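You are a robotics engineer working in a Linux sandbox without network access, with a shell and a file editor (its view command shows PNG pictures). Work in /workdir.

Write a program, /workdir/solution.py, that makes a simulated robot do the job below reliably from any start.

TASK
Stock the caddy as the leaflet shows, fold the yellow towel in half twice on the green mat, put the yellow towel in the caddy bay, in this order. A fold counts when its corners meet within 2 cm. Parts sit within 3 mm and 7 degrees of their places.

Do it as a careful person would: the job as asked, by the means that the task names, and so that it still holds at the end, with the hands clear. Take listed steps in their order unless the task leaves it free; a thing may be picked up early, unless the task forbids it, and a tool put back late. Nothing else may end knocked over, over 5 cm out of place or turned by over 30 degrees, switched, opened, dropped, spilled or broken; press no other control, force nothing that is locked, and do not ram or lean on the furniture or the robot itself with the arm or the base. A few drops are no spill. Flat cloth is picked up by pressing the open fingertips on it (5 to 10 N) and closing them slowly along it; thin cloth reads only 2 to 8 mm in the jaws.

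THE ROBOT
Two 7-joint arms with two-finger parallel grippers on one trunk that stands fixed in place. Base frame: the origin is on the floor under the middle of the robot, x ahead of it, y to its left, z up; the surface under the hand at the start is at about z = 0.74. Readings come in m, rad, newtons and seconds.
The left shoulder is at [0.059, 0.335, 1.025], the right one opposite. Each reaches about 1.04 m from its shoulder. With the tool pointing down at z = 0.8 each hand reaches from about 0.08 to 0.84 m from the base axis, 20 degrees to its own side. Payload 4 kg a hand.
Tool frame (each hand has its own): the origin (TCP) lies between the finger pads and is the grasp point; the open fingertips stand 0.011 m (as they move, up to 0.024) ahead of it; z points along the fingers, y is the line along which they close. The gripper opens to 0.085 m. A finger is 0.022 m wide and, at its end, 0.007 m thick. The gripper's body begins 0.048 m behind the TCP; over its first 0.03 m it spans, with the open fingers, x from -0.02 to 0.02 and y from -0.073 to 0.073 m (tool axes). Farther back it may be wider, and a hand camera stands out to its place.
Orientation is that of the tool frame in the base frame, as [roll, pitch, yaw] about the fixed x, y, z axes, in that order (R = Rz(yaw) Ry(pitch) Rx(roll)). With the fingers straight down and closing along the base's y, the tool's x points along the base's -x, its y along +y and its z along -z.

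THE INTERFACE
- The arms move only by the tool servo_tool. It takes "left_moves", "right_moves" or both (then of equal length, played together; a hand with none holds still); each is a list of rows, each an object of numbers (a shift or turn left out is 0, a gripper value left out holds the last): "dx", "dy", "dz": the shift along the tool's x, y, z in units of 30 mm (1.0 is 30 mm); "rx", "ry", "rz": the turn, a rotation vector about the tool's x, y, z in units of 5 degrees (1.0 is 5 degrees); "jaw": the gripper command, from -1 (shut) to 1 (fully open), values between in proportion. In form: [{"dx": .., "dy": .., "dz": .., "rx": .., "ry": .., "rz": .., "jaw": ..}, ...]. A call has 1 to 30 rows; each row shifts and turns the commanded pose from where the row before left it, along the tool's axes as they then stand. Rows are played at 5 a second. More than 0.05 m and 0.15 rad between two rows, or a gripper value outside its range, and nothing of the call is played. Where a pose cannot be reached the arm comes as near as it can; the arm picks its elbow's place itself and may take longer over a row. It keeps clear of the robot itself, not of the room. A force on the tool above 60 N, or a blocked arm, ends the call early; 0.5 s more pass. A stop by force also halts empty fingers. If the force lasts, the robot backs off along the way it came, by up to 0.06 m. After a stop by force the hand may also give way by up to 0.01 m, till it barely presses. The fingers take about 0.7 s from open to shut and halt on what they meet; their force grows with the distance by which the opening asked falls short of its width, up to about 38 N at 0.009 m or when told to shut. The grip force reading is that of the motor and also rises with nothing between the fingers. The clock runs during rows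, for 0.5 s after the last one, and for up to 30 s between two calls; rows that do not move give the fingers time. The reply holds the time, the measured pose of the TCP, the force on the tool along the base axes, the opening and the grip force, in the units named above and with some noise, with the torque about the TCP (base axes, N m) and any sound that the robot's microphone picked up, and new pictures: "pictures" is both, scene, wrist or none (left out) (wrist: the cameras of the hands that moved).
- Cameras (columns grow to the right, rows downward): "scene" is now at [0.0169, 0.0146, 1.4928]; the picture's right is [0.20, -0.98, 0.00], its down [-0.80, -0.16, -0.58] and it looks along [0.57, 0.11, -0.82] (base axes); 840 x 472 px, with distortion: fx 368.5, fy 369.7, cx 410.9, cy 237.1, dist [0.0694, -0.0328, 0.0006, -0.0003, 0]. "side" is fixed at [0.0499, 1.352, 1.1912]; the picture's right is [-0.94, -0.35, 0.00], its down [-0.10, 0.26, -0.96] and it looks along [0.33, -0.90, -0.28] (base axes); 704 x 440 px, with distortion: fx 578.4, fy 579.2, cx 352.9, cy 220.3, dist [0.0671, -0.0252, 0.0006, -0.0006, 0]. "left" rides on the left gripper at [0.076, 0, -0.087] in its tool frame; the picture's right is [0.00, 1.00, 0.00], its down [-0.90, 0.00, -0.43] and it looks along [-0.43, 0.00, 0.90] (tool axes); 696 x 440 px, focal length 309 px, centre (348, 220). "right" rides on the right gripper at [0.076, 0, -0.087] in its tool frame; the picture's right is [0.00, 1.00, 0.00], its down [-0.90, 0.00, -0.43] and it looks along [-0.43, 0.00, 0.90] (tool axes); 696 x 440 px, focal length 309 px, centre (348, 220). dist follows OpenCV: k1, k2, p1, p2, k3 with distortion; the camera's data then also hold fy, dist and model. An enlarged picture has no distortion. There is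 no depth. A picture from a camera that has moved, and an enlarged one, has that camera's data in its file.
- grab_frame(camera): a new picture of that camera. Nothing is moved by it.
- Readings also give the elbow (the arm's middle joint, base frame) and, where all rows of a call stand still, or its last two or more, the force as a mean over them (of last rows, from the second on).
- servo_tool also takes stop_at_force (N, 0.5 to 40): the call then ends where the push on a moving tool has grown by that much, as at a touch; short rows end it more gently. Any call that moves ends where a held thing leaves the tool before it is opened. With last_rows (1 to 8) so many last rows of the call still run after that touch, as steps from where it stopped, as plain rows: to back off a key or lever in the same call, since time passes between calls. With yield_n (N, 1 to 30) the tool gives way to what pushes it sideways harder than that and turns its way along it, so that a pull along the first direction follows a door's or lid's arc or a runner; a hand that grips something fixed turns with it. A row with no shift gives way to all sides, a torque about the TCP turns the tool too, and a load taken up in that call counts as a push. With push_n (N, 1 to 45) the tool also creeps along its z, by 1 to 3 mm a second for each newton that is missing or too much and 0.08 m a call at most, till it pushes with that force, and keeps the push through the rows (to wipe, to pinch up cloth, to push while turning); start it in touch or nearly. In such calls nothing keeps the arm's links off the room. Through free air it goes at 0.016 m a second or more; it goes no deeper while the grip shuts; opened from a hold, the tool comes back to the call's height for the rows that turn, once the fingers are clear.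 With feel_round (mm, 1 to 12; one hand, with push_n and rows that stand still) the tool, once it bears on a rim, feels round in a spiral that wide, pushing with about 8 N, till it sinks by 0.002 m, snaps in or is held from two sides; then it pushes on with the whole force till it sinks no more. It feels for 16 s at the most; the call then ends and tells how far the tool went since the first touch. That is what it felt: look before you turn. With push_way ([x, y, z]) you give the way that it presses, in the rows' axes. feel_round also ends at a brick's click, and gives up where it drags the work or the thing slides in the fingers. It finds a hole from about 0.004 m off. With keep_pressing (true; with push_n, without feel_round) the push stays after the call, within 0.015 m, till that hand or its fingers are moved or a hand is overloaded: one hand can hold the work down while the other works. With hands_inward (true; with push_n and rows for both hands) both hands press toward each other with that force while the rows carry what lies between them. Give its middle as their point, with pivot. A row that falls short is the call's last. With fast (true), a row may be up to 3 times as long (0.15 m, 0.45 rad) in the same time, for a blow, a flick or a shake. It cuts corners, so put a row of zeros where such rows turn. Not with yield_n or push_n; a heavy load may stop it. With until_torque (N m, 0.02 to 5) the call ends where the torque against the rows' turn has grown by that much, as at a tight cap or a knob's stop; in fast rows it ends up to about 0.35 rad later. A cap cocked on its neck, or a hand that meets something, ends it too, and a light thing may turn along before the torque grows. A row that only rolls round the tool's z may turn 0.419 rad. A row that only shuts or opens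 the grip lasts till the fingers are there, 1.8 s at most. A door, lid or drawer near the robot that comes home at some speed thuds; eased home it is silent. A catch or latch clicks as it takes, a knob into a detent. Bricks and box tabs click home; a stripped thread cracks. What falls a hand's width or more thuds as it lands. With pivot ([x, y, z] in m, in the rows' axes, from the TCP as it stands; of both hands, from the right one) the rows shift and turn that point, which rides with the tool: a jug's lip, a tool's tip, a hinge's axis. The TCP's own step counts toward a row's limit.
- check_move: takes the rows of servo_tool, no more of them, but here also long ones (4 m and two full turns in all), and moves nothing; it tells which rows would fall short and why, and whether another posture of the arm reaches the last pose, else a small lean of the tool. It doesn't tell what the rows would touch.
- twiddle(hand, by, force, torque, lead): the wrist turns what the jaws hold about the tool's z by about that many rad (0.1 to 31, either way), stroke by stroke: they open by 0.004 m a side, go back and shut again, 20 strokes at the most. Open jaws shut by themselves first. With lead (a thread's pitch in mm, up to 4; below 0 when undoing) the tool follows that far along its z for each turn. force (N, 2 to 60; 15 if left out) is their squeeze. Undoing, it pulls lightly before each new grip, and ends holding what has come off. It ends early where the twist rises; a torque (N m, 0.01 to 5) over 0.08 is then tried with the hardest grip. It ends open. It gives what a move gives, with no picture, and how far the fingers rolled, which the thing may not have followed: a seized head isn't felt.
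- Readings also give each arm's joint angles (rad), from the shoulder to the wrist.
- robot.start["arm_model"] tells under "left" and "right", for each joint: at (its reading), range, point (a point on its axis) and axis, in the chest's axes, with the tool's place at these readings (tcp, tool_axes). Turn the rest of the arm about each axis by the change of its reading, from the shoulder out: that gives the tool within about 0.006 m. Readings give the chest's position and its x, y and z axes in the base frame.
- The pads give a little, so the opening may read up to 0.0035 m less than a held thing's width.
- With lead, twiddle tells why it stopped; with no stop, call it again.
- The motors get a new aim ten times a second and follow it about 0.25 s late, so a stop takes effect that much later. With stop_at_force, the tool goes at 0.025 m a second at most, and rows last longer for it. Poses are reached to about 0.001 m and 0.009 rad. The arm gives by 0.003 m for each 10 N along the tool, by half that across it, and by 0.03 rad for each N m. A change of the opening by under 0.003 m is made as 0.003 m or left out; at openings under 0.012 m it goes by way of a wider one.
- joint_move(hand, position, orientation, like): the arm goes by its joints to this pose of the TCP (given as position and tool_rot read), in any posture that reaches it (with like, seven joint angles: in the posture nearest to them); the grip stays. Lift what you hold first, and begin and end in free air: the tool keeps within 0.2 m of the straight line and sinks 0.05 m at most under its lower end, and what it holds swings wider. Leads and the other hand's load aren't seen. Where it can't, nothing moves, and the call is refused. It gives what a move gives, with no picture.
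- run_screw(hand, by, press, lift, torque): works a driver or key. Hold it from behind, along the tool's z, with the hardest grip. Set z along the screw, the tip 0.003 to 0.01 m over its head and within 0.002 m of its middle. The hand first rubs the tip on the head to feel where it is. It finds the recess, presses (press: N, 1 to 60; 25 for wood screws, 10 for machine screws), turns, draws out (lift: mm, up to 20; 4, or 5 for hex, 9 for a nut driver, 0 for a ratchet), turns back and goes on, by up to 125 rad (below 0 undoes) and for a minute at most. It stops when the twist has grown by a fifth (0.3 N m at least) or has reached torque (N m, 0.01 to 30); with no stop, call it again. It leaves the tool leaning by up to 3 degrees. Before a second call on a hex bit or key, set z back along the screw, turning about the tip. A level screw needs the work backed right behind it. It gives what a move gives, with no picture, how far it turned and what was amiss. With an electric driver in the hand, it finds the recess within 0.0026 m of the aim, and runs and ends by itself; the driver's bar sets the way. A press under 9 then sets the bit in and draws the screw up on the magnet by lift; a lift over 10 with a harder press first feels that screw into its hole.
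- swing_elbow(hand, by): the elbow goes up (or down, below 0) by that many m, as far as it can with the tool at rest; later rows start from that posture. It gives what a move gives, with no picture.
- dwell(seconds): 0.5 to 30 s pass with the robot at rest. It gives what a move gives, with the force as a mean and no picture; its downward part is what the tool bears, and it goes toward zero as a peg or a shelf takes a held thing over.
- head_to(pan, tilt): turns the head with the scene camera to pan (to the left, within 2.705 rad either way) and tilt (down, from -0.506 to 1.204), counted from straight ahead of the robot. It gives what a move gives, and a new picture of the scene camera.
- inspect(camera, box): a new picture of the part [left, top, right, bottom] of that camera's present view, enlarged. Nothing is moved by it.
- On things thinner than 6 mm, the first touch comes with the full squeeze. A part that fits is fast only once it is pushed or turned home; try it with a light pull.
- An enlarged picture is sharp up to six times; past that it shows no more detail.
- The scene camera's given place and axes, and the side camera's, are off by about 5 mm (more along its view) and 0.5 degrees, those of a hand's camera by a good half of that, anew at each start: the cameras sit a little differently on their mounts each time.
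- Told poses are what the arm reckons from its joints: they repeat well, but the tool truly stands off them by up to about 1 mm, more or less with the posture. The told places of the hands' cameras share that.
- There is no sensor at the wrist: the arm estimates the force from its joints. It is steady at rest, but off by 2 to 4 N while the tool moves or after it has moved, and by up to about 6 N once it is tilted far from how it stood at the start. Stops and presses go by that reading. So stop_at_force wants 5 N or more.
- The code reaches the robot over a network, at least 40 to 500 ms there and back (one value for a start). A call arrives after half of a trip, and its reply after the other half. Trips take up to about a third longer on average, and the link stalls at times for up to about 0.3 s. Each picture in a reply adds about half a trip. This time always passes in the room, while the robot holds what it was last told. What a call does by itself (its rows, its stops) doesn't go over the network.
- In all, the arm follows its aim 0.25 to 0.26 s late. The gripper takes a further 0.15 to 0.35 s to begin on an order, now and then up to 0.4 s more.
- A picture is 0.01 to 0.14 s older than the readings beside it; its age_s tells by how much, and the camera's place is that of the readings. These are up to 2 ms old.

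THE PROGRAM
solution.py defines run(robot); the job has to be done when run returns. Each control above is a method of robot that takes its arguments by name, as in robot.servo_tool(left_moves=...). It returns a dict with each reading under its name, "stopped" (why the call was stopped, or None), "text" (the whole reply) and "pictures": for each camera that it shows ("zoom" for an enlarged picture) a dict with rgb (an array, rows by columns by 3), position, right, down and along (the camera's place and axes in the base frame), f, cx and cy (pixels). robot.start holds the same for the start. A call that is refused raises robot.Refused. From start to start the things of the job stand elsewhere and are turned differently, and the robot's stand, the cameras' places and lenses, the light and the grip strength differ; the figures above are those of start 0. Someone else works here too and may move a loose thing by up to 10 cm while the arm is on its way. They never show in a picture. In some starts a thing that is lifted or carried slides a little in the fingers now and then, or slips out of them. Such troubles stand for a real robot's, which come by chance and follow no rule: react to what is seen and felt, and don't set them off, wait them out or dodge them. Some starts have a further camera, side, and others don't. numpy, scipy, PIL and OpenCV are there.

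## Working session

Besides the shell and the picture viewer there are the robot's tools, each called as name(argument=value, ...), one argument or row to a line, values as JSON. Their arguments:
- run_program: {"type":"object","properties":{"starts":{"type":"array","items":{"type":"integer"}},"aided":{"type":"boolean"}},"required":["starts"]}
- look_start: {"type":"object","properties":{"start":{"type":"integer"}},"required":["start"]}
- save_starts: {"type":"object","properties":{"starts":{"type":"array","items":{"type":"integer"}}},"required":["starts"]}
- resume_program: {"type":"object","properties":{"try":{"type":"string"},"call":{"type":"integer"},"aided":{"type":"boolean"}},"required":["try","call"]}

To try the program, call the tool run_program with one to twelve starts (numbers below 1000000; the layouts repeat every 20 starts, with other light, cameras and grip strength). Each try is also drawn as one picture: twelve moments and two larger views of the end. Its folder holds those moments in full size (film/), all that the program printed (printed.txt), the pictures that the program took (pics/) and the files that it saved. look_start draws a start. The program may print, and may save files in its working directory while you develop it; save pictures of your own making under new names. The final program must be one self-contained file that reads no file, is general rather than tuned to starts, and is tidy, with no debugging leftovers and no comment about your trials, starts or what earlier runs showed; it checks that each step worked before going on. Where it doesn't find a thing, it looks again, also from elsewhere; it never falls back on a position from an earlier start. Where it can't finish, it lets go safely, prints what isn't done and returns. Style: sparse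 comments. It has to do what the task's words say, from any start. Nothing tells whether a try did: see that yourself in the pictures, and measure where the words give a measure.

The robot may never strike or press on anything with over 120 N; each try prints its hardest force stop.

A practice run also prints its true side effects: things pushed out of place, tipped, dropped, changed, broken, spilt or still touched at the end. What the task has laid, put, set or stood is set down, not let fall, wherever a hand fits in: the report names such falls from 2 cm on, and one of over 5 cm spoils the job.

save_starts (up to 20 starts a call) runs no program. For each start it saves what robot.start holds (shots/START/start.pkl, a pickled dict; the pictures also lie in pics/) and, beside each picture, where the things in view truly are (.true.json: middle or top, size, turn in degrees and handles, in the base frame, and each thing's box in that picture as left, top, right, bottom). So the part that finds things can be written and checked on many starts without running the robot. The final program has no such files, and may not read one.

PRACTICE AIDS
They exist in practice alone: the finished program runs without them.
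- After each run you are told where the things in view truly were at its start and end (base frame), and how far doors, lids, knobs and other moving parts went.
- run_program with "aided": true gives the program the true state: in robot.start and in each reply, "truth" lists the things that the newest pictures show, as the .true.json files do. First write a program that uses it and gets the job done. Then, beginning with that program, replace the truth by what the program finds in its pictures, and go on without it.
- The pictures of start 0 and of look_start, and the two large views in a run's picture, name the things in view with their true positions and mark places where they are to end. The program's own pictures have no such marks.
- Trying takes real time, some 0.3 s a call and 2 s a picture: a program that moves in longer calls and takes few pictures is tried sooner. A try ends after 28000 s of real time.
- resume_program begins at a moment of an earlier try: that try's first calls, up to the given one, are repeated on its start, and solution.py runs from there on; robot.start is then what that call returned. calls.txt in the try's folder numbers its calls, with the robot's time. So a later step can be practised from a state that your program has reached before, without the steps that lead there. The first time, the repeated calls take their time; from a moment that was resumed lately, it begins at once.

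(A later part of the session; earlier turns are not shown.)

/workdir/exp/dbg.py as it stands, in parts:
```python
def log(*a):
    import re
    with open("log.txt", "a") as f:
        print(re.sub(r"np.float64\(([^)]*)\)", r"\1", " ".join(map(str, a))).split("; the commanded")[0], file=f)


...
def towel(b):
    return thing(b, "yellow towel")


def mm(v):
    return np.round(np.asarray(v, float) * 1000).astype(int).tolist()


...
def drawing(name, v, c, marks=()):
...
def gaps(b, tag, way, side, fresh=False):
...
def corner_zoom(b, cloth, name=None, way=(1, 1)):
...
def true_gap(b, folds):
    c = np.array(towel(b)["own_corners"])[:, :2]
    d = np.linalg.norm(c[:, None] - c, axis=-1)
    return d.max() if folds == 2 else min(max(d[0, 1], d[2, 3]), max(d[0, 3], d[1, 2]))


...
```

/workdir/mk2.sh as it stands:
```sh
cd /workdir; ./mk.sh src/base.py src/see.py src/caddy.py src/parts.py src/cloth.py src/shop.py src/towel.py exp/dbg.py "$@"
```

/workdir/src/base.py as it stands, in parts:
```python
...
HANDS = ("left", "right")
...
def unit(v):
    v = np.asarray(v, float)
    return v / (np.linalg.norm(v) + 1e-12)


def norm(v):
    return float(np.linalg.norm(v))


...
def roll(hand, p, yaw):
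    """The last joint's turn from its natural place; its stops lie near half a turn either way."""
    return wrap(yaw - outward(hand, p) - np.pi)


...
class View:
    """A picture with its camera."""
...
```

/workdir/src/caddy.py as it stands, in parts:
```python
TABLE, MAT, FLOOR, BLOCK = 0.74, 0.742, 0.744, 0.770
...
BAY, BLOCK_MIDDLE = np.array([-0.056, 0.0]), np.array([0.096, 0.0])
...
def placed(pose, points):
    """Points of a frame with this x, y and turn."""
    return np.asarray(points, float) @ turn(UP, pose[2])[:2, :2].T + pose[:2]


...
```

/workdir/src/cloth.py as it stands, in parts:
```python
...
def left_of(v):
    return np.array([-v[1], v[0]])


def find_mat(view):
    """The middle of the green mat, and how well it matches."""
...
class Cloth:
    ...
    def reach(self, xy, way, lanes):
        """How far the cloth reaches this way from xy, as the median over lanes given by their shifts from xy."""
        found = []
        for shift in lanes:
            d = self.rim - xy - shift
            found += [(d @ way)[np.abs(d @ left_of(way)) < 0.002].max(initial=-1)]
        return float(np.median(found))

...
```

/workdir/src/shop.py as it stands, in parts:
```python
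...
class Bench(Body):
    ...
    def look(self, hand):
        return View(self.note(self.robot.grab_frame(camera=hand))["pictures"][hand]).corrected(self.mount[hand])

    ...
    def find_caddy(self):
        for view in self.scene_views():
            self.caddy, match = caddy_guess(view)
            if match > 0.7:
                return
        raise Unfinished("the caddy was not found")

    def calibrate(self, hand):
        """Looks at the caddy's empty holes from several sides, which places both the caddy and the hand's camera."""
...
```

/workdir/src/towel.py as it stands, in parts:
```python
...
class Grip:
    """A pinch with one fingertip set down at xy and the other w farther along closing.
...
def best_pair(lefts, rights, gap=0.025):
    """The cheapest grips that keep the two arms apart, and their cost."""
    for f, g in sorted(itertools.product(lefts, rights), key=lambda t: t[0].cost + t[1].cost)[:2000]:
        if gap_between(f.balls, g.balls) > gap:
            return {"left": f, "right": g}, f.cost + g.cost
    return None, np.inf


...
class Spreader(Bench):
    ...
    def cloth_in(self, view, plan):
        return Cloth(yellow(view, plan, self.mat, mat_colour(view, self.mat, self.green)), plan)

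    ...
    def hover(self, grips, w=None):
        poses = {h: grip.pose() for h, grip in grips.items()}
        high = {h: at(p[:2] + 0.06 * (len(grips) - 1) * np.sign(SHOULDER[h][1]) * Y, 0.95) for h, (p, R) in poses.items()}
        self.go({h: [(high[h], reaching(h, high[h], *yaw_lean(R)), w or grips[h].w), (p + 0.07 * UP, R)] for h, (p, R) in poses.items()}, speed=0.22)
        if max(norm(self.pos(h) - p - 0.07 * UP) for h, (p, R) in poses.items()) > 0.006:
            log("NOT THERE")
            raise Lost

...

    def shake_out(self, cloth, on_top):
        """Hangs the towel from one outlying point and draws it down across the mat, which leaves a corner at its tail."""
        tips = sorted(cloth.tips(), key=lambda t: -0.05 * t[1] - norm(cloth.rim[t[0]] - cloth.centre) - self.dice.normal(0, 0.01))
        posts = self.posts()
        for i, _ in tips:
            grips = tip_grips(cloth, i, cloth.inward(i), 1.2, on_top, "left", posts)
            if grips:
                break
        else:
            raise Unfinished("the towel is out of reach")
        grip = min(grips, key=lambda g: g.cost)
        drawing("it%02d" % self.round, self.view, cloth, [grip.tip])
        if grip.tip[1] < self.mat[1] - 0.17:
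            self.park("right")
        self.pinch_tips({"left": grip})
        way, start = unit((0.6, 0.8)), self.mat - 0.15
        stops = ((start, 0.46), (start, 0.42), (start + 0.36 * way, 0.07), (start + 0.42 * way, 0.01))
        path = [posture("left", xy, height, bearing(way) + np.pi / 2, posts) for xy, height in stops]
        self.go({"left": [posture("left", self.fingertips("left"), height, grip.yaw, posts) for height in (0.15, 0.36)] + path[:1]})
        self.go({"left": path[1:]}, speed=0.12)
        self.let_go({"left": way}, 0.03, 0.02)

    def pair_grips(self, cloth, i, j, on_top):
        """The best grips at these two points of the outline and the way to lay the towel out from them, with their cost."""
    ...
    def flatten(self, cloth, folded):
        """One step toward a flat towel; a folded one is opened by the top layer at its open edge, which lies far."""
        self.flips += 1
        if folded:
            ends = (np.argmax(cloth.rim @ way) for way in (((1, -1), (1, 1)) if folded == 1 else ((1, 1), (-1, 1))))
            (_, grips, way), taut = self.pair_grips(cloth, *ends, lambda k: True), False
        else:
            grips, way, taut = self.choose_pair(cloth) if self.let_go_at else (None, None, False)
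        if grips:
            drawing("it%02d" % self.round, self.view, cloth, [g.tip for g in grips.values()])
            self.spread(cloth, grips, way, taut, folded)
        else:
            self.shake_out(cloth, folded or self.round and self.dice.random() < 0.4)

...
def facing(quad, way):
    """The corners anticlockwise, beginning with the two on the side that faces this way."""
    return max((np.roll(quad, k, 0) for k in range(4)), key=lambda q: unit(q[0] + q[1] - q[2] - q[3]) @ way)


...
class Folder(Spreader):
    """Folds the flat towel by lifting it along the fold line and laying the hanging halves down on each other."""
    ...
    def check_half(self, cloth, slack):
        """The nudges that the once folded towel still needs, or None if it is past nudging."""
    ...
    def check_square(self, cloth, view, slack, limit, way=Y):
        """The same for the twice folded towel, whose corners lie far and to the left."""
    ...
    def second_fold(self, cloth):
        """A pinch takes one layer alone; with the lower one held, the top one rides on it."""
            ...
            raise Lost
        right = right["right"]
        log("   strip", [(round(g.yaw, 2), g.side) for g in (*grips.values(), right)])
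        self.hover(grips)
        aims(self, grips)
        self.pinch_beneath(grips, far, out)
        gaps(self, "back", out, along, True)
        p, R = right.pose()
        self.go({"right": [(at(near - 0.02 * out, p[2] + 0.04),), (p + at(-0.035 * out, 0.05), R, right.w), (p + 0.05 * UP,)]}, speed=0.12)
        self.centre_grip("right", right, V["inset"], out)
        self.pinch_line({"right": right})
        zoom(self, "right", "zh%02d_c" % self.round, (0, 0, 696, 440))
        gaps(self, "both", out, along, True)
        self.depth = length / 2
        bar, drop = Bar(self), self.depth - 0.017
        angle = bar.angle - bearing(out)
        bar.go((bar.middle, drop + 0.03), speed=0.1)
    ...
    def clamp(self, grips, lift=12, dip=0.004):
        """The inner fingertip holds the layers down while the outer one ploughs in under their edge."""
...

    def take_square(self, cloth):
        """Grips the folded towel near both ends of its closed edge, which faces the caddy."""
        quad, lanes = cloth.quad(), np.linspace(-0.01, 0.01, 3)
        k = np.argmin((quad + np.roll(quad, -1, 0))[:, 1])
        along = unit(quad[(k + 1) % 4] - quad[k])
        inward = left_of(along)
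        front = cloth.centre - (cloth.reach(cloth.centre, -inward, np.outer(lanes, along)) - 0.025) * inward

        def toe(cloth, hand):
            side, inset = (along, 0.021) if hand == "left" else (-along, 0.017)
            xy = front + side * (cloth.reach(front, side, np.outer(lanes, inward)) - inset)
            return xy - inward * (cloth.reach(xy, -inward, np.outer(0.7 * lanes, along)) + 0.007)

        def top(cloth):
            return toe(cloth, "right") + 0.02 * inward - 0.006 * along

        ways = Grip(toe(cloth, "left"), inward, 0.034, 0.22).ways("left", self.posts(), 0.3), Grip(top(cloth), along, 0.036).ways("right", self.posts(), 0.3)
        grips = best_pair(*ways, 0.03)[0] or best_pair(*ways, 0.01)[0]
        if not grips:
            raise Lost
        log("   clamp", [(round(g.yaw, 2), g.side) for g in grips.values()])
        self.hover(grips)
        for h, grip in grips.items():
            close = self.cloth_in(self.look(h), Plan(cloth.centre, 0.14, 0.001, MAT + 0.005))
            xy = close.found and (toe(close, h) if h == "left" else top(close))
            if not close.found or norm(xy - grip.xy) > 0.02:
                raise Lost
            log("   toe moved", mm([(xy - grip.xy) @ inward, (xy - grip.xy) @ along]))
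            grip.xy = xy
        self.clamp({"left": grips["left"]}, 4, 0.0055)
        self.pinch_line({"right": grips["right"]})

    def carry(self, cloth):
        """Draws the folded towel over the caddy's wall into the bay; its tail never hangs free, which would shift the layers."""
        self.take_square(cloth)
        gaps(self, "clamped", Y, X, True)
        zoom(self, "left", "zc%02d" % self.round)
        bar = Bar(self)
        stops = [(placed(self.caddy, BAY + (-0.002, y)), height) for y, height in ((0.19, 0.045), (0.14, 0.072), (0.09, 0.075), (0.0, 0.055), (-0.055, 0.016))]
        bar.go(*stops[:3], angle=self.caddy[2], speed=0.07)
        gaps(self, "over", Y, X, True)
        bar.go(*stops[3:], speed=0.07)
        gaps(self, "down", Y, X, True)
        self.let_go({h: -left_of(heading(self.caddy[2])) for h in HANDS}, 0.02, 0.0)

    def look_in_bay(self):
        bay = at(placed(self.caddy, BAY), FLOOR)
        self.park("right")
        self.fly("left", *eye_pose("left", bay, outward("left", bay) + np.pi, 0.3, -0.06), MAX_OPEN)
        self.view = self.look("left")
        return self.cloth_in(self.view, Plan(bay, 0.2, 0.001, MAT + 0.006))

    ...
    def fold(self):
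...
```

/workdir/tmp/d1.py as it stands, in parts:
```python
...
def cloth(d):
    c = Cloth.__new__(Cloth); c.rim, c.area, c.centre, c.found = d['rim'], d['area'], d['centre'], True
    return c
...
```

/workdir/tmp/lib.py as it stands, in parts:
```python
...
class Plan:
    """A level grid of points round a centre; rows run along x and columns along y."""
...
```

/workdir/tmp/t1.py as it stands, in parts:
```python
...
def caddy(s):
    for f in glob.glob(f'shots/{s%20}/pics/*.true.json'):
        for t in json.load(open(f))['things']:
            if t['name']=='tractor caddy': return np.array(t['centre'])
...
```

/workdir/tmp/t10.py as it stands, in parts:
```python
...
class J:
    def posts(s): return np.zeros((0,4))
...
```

View /workdir/tmp/m.png

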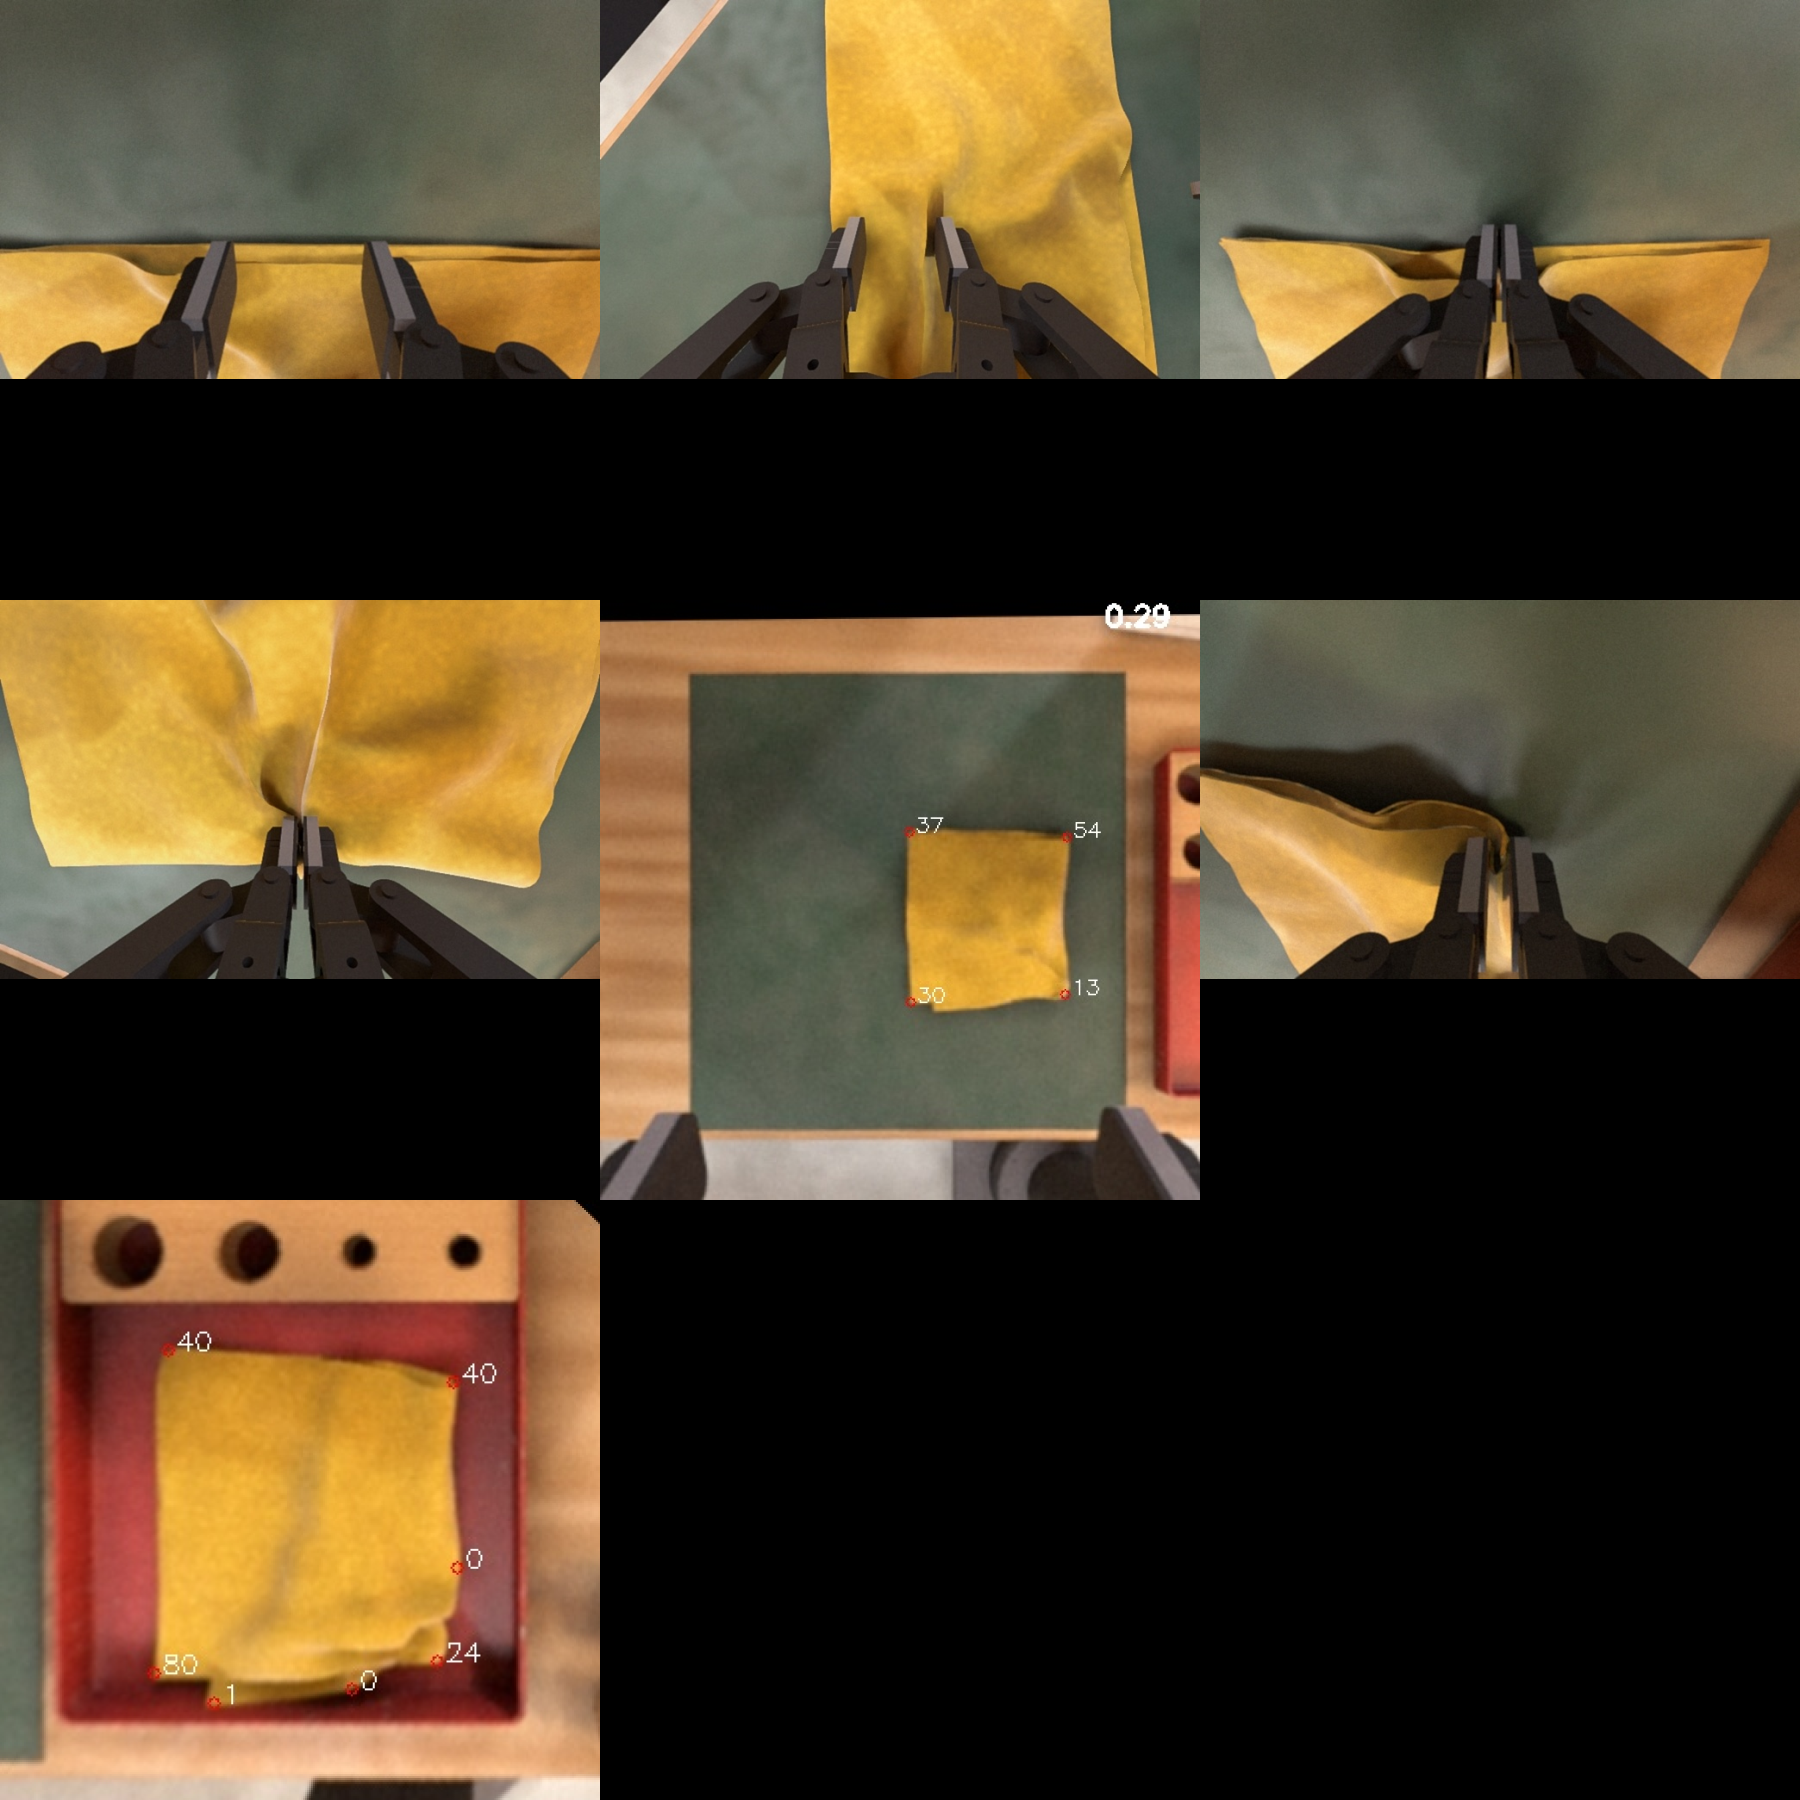

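```bash
cd /workdir && python3 - <<'EOF'
s = open('src/towel.py').read()
a = s.index('    def take_square(self, cloth):')
b = s.index('    def carry(self, cloth):')
new = '''    def take_square(self, cloth):
        """Grips the folded towel near both ends of its closed edge, which faces the caddy."""
        quad, lanes = cloth.quad(), np.linspace(-0.01, 0.01, 3)
        k = np.argmin((quad + np.roll(quad, -1, 0))[:, 1])
        along = unit(quad[(k + 1) % 4] - quad[k])
        inward = left_of(along)
        front = cloth.centre - (cloth.reach(cloth.centre, -inward, np.outer(lanes, along)) - 0.025) * inward

        def toe(cloth, hand):
            side = along if hand == "left" else -along
            xy = front + side * (cloth.reach(front, side, np.outer(lanes, inward)) - 0.02)
            return xy - inward * (cloth.reach(xy, -inward, np.outer(0.7 * lanes, along)) + 0.007)

        ways = [[g for g in Grip(toe(cloth, h), inward, 0.034, 0.22).ways(h, self.posts()) if abs(roll(h, placed(self.caddy, BAY - 0.06), g.yaw)) < 2.65] for h in HANDS]
        grips = best_pair(*ways, 0.03)[0] or best_pair(*ways, 0.015)[0]
        if not grips:
            raise Lost
        log("   take", [(round(g.yaw, 2), g.side) for g in grips.values()])
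        self.hover(grips)
        for h, grip in grips.items():
            close = self.cloth_in(self.look(h), Plan(cloth.centre, 0.14, 0.001, MAT + 0.006))
            if not close.found or norm(toe(close, h) - grip.xy) > 0.02:
                raise Lost
            log("   toe moved", mm([(toe(close, h) - grip.xy) @ inward, (toe(close, h) - grip.xy) @ along]))
            grip.xy = toe(close, h)
        self.clamp(grips, 4, 0.0055)

'''
s = s[:a] + new + s[b:]

a = s.index('    def shake_out(self, cloth, on_top):')
b = s.index('        posts = self.posts()', a)
s = s[:a] + '''    def shake_out(self, cloth, on_top, way=None):
        """Hangs the towel from one outlying point and draws it down across the mat, which leaves a corner at its tail."""
        tips = sorted(cloth.tips(), key=lambda t: -0.05 * t[1] - norm(cloth.rim[t[0]] - cloth.centre) - self.dice.normal(0, 0.01))
        tips = tips if way is None else [(np.argmax(cloth.rim @ way), 1.0)] + tips
''' + s[b:]

a = s.index('        self.flips += 1\n')
b = s.index('        else:\n            grips, way, taut = self.choose_pair')
s = s[:a] + '''        self.flips += 1
        if folded == 2:
            return self.shake_out(cloth, True, X + Y)
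        if folded:
            ends = (np.linalg.norm(cloth.rim - corner, axis=1).argmin() for corner in facing(cloth.quad(), X)[:2])
            (_, grips, way), taut = self.pair_grips(cloth, *ends, lambda k: True), False
''' + s[b:]
open('src/towel.py', 'w').write(s)
EOF
cat exp/r2.py; sed -n 1,60p tmp/fake4.py | head -90; cat sm.sh
```

```text
V = dict(strip=0, w=0.05, back=0.045, seed=0.008, inset=0.016, graze=0.12, sink=0.035, sweep=0.02)


def run(robot):
    b = Folder(robot)
    view = View(robot.start["pictures"]["scene"])
    b.find_caddy()
    guess = b.caddy
    for h in HANDS:
        b.calibrate(h)
    b.mat = find_mat(view)[0] + (b.caddy - guess)[:2]
    log("cal", [b.mount[h].round(5).tolist() for h in HANDS], b.caddy.round(4).tolist(), b.mat.round(4).tolist())
    b.stocked = list(range(8))
    try:
        b.fold()
    except Unfinished as e:
        log("UNFINISHED", e)
    gaps(b, "end", X, Y, True)
import sys,os,time; sys.path.insert(0,'/workdir/tmp')
from fake import *
import solution as S
os.makedirs('/workdir/tmp/f',exist_ok=True); os.chdir('/workdir/tmp/f')

def pic(b,hand,poly,box=(0,0,696,440)):
    k=696/(box[2]-box[0])
    R=b.rot(hand); p=b.pos(hand)
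    j=dict(position=p+R@[.076,0,-.087],right=R@[0,1,0],down=R@[-.9,0,-.43],along=R@[-.43,0,.9],f=309*k,cx=(348-box[0])*k,cy=(220-box[1])*k,rgb=np.zeros((440,696,3),np.uint8))
    j['rgb'][:]=(70,80,65); v=S.View(j)
    cv2.fillPoly(v.rgb,[np.round(v.project([S.at(q,.744) for q in poly])).astype(np.int32)],(200,150,50)); v.rgb+=np.random.randint(0,6,v.rgb.shape,dtype=np.uint8); return j
def rect(x0,x1,y0,y1): return np.array([(x0,y0),(x1,y0),(x1,y1),(x0,y1)])
for k in map(int,sys.argv[1:]):
    r=Fake(k,[]); b=S.Folder(r); c=np.array(S.thing(b,'tractor caddy')['centre']); b.caddy=np.r_[c[:2],0]; m=b.mat=c[:2]+[.025,.345]
    b.stocked=list(range(8))
    e=np.array([max(m[0]-.125,.42),m[1]-.042]); o=S.heading(.75*S.bearing(e-(.06,0))); half=rect(-.015,.155,-.15,.15)@np.array([o,S.left_of(o)])+e
    quarter=rect(-.015,.155,-.15,.005)+(e[0],m[1])
    flat=rect(-.15,.15,-.163,.163)+m
    ear=np.array([(-.15,-.163),(.12,-.163),(.15,-.133),(.15,.163),(-.15,.163)])+m
    seq=[rect(-.07,.07,-.1,.1)+m,np.array([(-.15,-.15),(.15,-.15),(.15,.15)])+m,ear,ear,flat,half,rect(-.015,.185,-.15,.045)+(e[0],m[1]),flat,half,quarter,rect(-.085,.085,-.08,.08)+(c[0]-.056,c[1])]
    good=[0,0,0,0,0,0,0,1,0,0,1,1]
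    st=dict(i=-1)
    old=b.survey_towel
    def survey():
        st['i']+=1; return old()
    b.survey_towel=survey
    r.grab_frame=lambda camera: dict(r.s,pictures={camera:pic(b,camera if camera!='scene' else 'left',seq[st['i']])})
    r.inspect=lambda camera,box: dict(r.s,pictures={'zoom':pic(b,camera,seq[st['i']],box)})
    S.LIMIT=9999
    S.bare=lambda *a:0.0
    ob=b.look_in_bay
    def bay():
        st['i']+=1; return ob()
    b.look_in_bay=bay
    os_=r.servo_tool
    def servo(**kw):
        if 'stop_at_force' in kw: kw={h:v[:1] for h,v in kw.items() if 'moves' in h}; kw={h:[dict(x,**{a:x[a]*.1 for a in('dx','dy','dz','rx','ry','rz')}) for x in v] for h,v in kw.items()}
        n=max(len(v) for h,v in kw.items() if 'moves' in h)
        for i in range(n):
            out=os_(**{h:v[i:i+1] for h,v in kw.items() if 'moves' in h}); r.s['clock']=min(r.s['clock'],500); b.state.update(out)
            B={h:S.hand_balls(b.pos(h),b.rot(h),b.width(h)) for h in S.HANDS}
            g=min(S.gap_to_posts(B[h][4:],b.posts()) for h in B); gb=S.gap_between(*[np.r_[B[h],S.arm_balls(h,b.pos(h),b.rot(h))] for h in B])
            rr=max(abs(S.roll(h,b.pos(h),S.yaw_lean(b.rot(h))[0])) for h in B)
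            if g<.004 or gb<.005 or rr>2.8: print('   ',st['i'],'gap',round(g,3),round(gb,3),'roll',round(rr,2),S.mm(b.pos('left')),S.mm(b.pos('right')))
        if b.jaw['left']<-.99 or True: r.s['left_gripper_width']=max(r.s['left_gripper_width'],.0035); out['left_gripper_width']=r.s['left_gripper_width']
        return out
    r.servo_tool=servo; t=time.time(); print(k,m)
    b.fold(); print('  done',st['i'],'%.0fs'%(time.time()-t))
#!/bin/bash
# sm.sh RUN : one line per round
for d in $(ls -d runs/$1_start* | sort -t t -k3 -n); do echo "## ${d##*start}"; grep -E "^===|pinched|LOST|UNFIN|NO TIP|NOT|gaps (fold|bay|end|now)|   best|ironed|half|strip|square|nudge" $d/log.txt | sed -e 's/^=== \([0-9]*\) [0-9.]* folds \([0-9]\) area/@\1 f\2/; s/ [0-9.]* \[\[.*//; s/ *pinched / /; s/0\.00\([0-9]\)/\1./g; s/, /,/g; s/   gaps /\n     /; s/box //; s/short //; s/stray //; s/ *ironed \(.\).*/I\1/; s/ *best [0-9.]* (array(\[\(.\).*\]),\(.\).*/ w\1\2/; s/ *best 0.090.*/S/; s/  */ /g' | tr '\n' ' ' | sed 's/@/\n/g; s/  */ /g' | sed -e '/^ *$/d' | cut -c1-${2:-400}; done
```

```bash
cd /workdir && cat > exp/r4.py <<'EOF'


V = dict(hold=0.068, bare=0.012, bite=0.006, inset=0.016, graze=0.12, sink=0.035, sweep=0.0)
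LIMIT = 480


def extents(b, cloth, tag):
    a_, b_, c, d = facing(cloth.quad(), Y)
    out, side = unit(a_ + b_ - c - d), unit(a_ + d - b_ - c)
    o = cloth.centre

    def span(way, other, ks):
        return [mm(cloth.reach(o, s * way, np.outer(ks, other))) for s in (1, -1)]
    log("   ext", tag, "X open", span(side, out, np.linspace(0.04, 0.06, 5)), "X closed", span(side, out, np.linspace(-0.06, -0.04, 5)), "Y far", span(out, side, np.linspace(0.04, 0.06, 5)), "Y near", span(out, side, np.linspace(-0.06, -0.04, 5)))


class Trial(Folder):
    def next_step(self, cloth):
        if not self.folds or not towel(self):
            return Folder.next_step(self, cloth)
        folds, self.folds = self.folds, 0
        gap = true_gap(self, folds)
        if folds == 1:
            nudges = self.check_half(cloth, 0.0)
            log("   verdict", nudges and len(nudges), "true", mm(gap))
            if gap > 0.016:
                return self.flatten(cloth, 1)
            self.second_fold(cloth)
            self.folds = 2
            return False
        extents(self, cloth, "mat")
        self.check_square(cloth, self.view, 0.1, 1)
        corner_zoom(self, cloth)
        if gap > 0.028:
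            return self.flatten(cloth, 2)
        self.carry(cloth)
        cloth = self.look_in_bay()
        drawing("it90", self.view, cloth)
        gaps(self, "in bay", Y, X)
        extents(self, cloth, "bay")
        self.check_square(cloth, self.view, 0.1, 1)
        return True


def run(robot):
    b = Trial(robot)
    view = View(robot.start["pictures"]["scene"])
    b.find_caddy()
    guess = b.caddy
    for h in HANDS:
        b.calibrate(h)
    b.mat = find_mat(view)[0] + (b.caddy - guess)[:2]
    log("cal", [b.mount[h].round(5).tolist() for h in HANDS], b.caddy.round(4).tolist(), b.mat.round(4).tolist())
    b.stocked = list(range(8))
    try:
        b.fold()
    except Unfinished as e:
        log("UNFINISHED", e)
EOF
./mk2.sh exp/r4.py && python3 tmp/fake4.py 7 1 10 0 5 2>&1 | cut -c1-200 | tail -50; grep -E "strip|take" tmp/f/log.txt | tail -16
```

```text
7 [0.5   0.335]
    5 gap 0.158 0.004 roll 0.54 [559, 372, 776] [417, 292, 815]
    8 gap 0.159 0.004 roll 0.54 [559, 372, 776] [417, 292, 815]
  done 10 8s
1 [0.65  0.235]
    0 gap 0.263 0.245 roll 2.92 [453, 102, 1034] [457, -292, 1023]
  done 10 8s
10 [0.45  0.285]
    0 gap 0.247 0.288 roll 2.91 [433, 149, 1071] [458, -287, 1078]
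  done 10 8s
0 [0.6   0.335]
  done 10 8s
5 [0.5   0.135]
  done 10 8s
   strip [(3.66, -0.05), (-1.06, -0.45), (3.66, -0.15)]
   strip [(3.65, -0.05), (-1.06, -0.45), (3.65, -0.15)]
   take [(3.13, 0.0), (3.13, -0.3)]
   strip [(3.44, -0.05), (-1.28, -0.45), (3.44, -0.3)]
   strip [(3.44, -0.05), (-1.28, -0.45), (3.44, -0.3)]
   take [(3.13, 0.0), (3.13, -0.45)]
   strip [(3.58, -0.05), (-1.13, -0.45), (3.58, -0.15)]
   strip [(3.58, -0.05), (-1.13, -0.45), (3.58, -0.15)]
   take [(3.14, 0.0), (3.14, -0.3)]
   strip [(3.6, -0.05), (-1.11, -0.6), (3.6, -0.3)]
   strip [(3.6, -0.05), (-1.11, -0.6), (3.6, -0.3)]
   take [(3.12, 0.05), (3.12, -0.3)]
   strip [(3.34, -0.05), (-1.38, -0.45), (3.34, -0.2)]
   strip [(3.34, -0.05), (-1.38, -0.45), (3.34, -0.2)]
   take [(3.14, 0.0), (3.14, -0.3)]
```

```bash
cd /workdir && sed -i 's/(at(near - 0.02 \* out, p\[2\] + 0.04),), (p + at(-0.035 \* out, 0.05), R, right.w)/(at(near - 0.035 * out, p[2] + 0.04),), (p + at(-0.05 * out, 0.05), R, right.w)/' src/towel.py && ./mk2.sh exp/r4.py && grep -c "0.035 \* out, p" solution.py
```

```text
1
```

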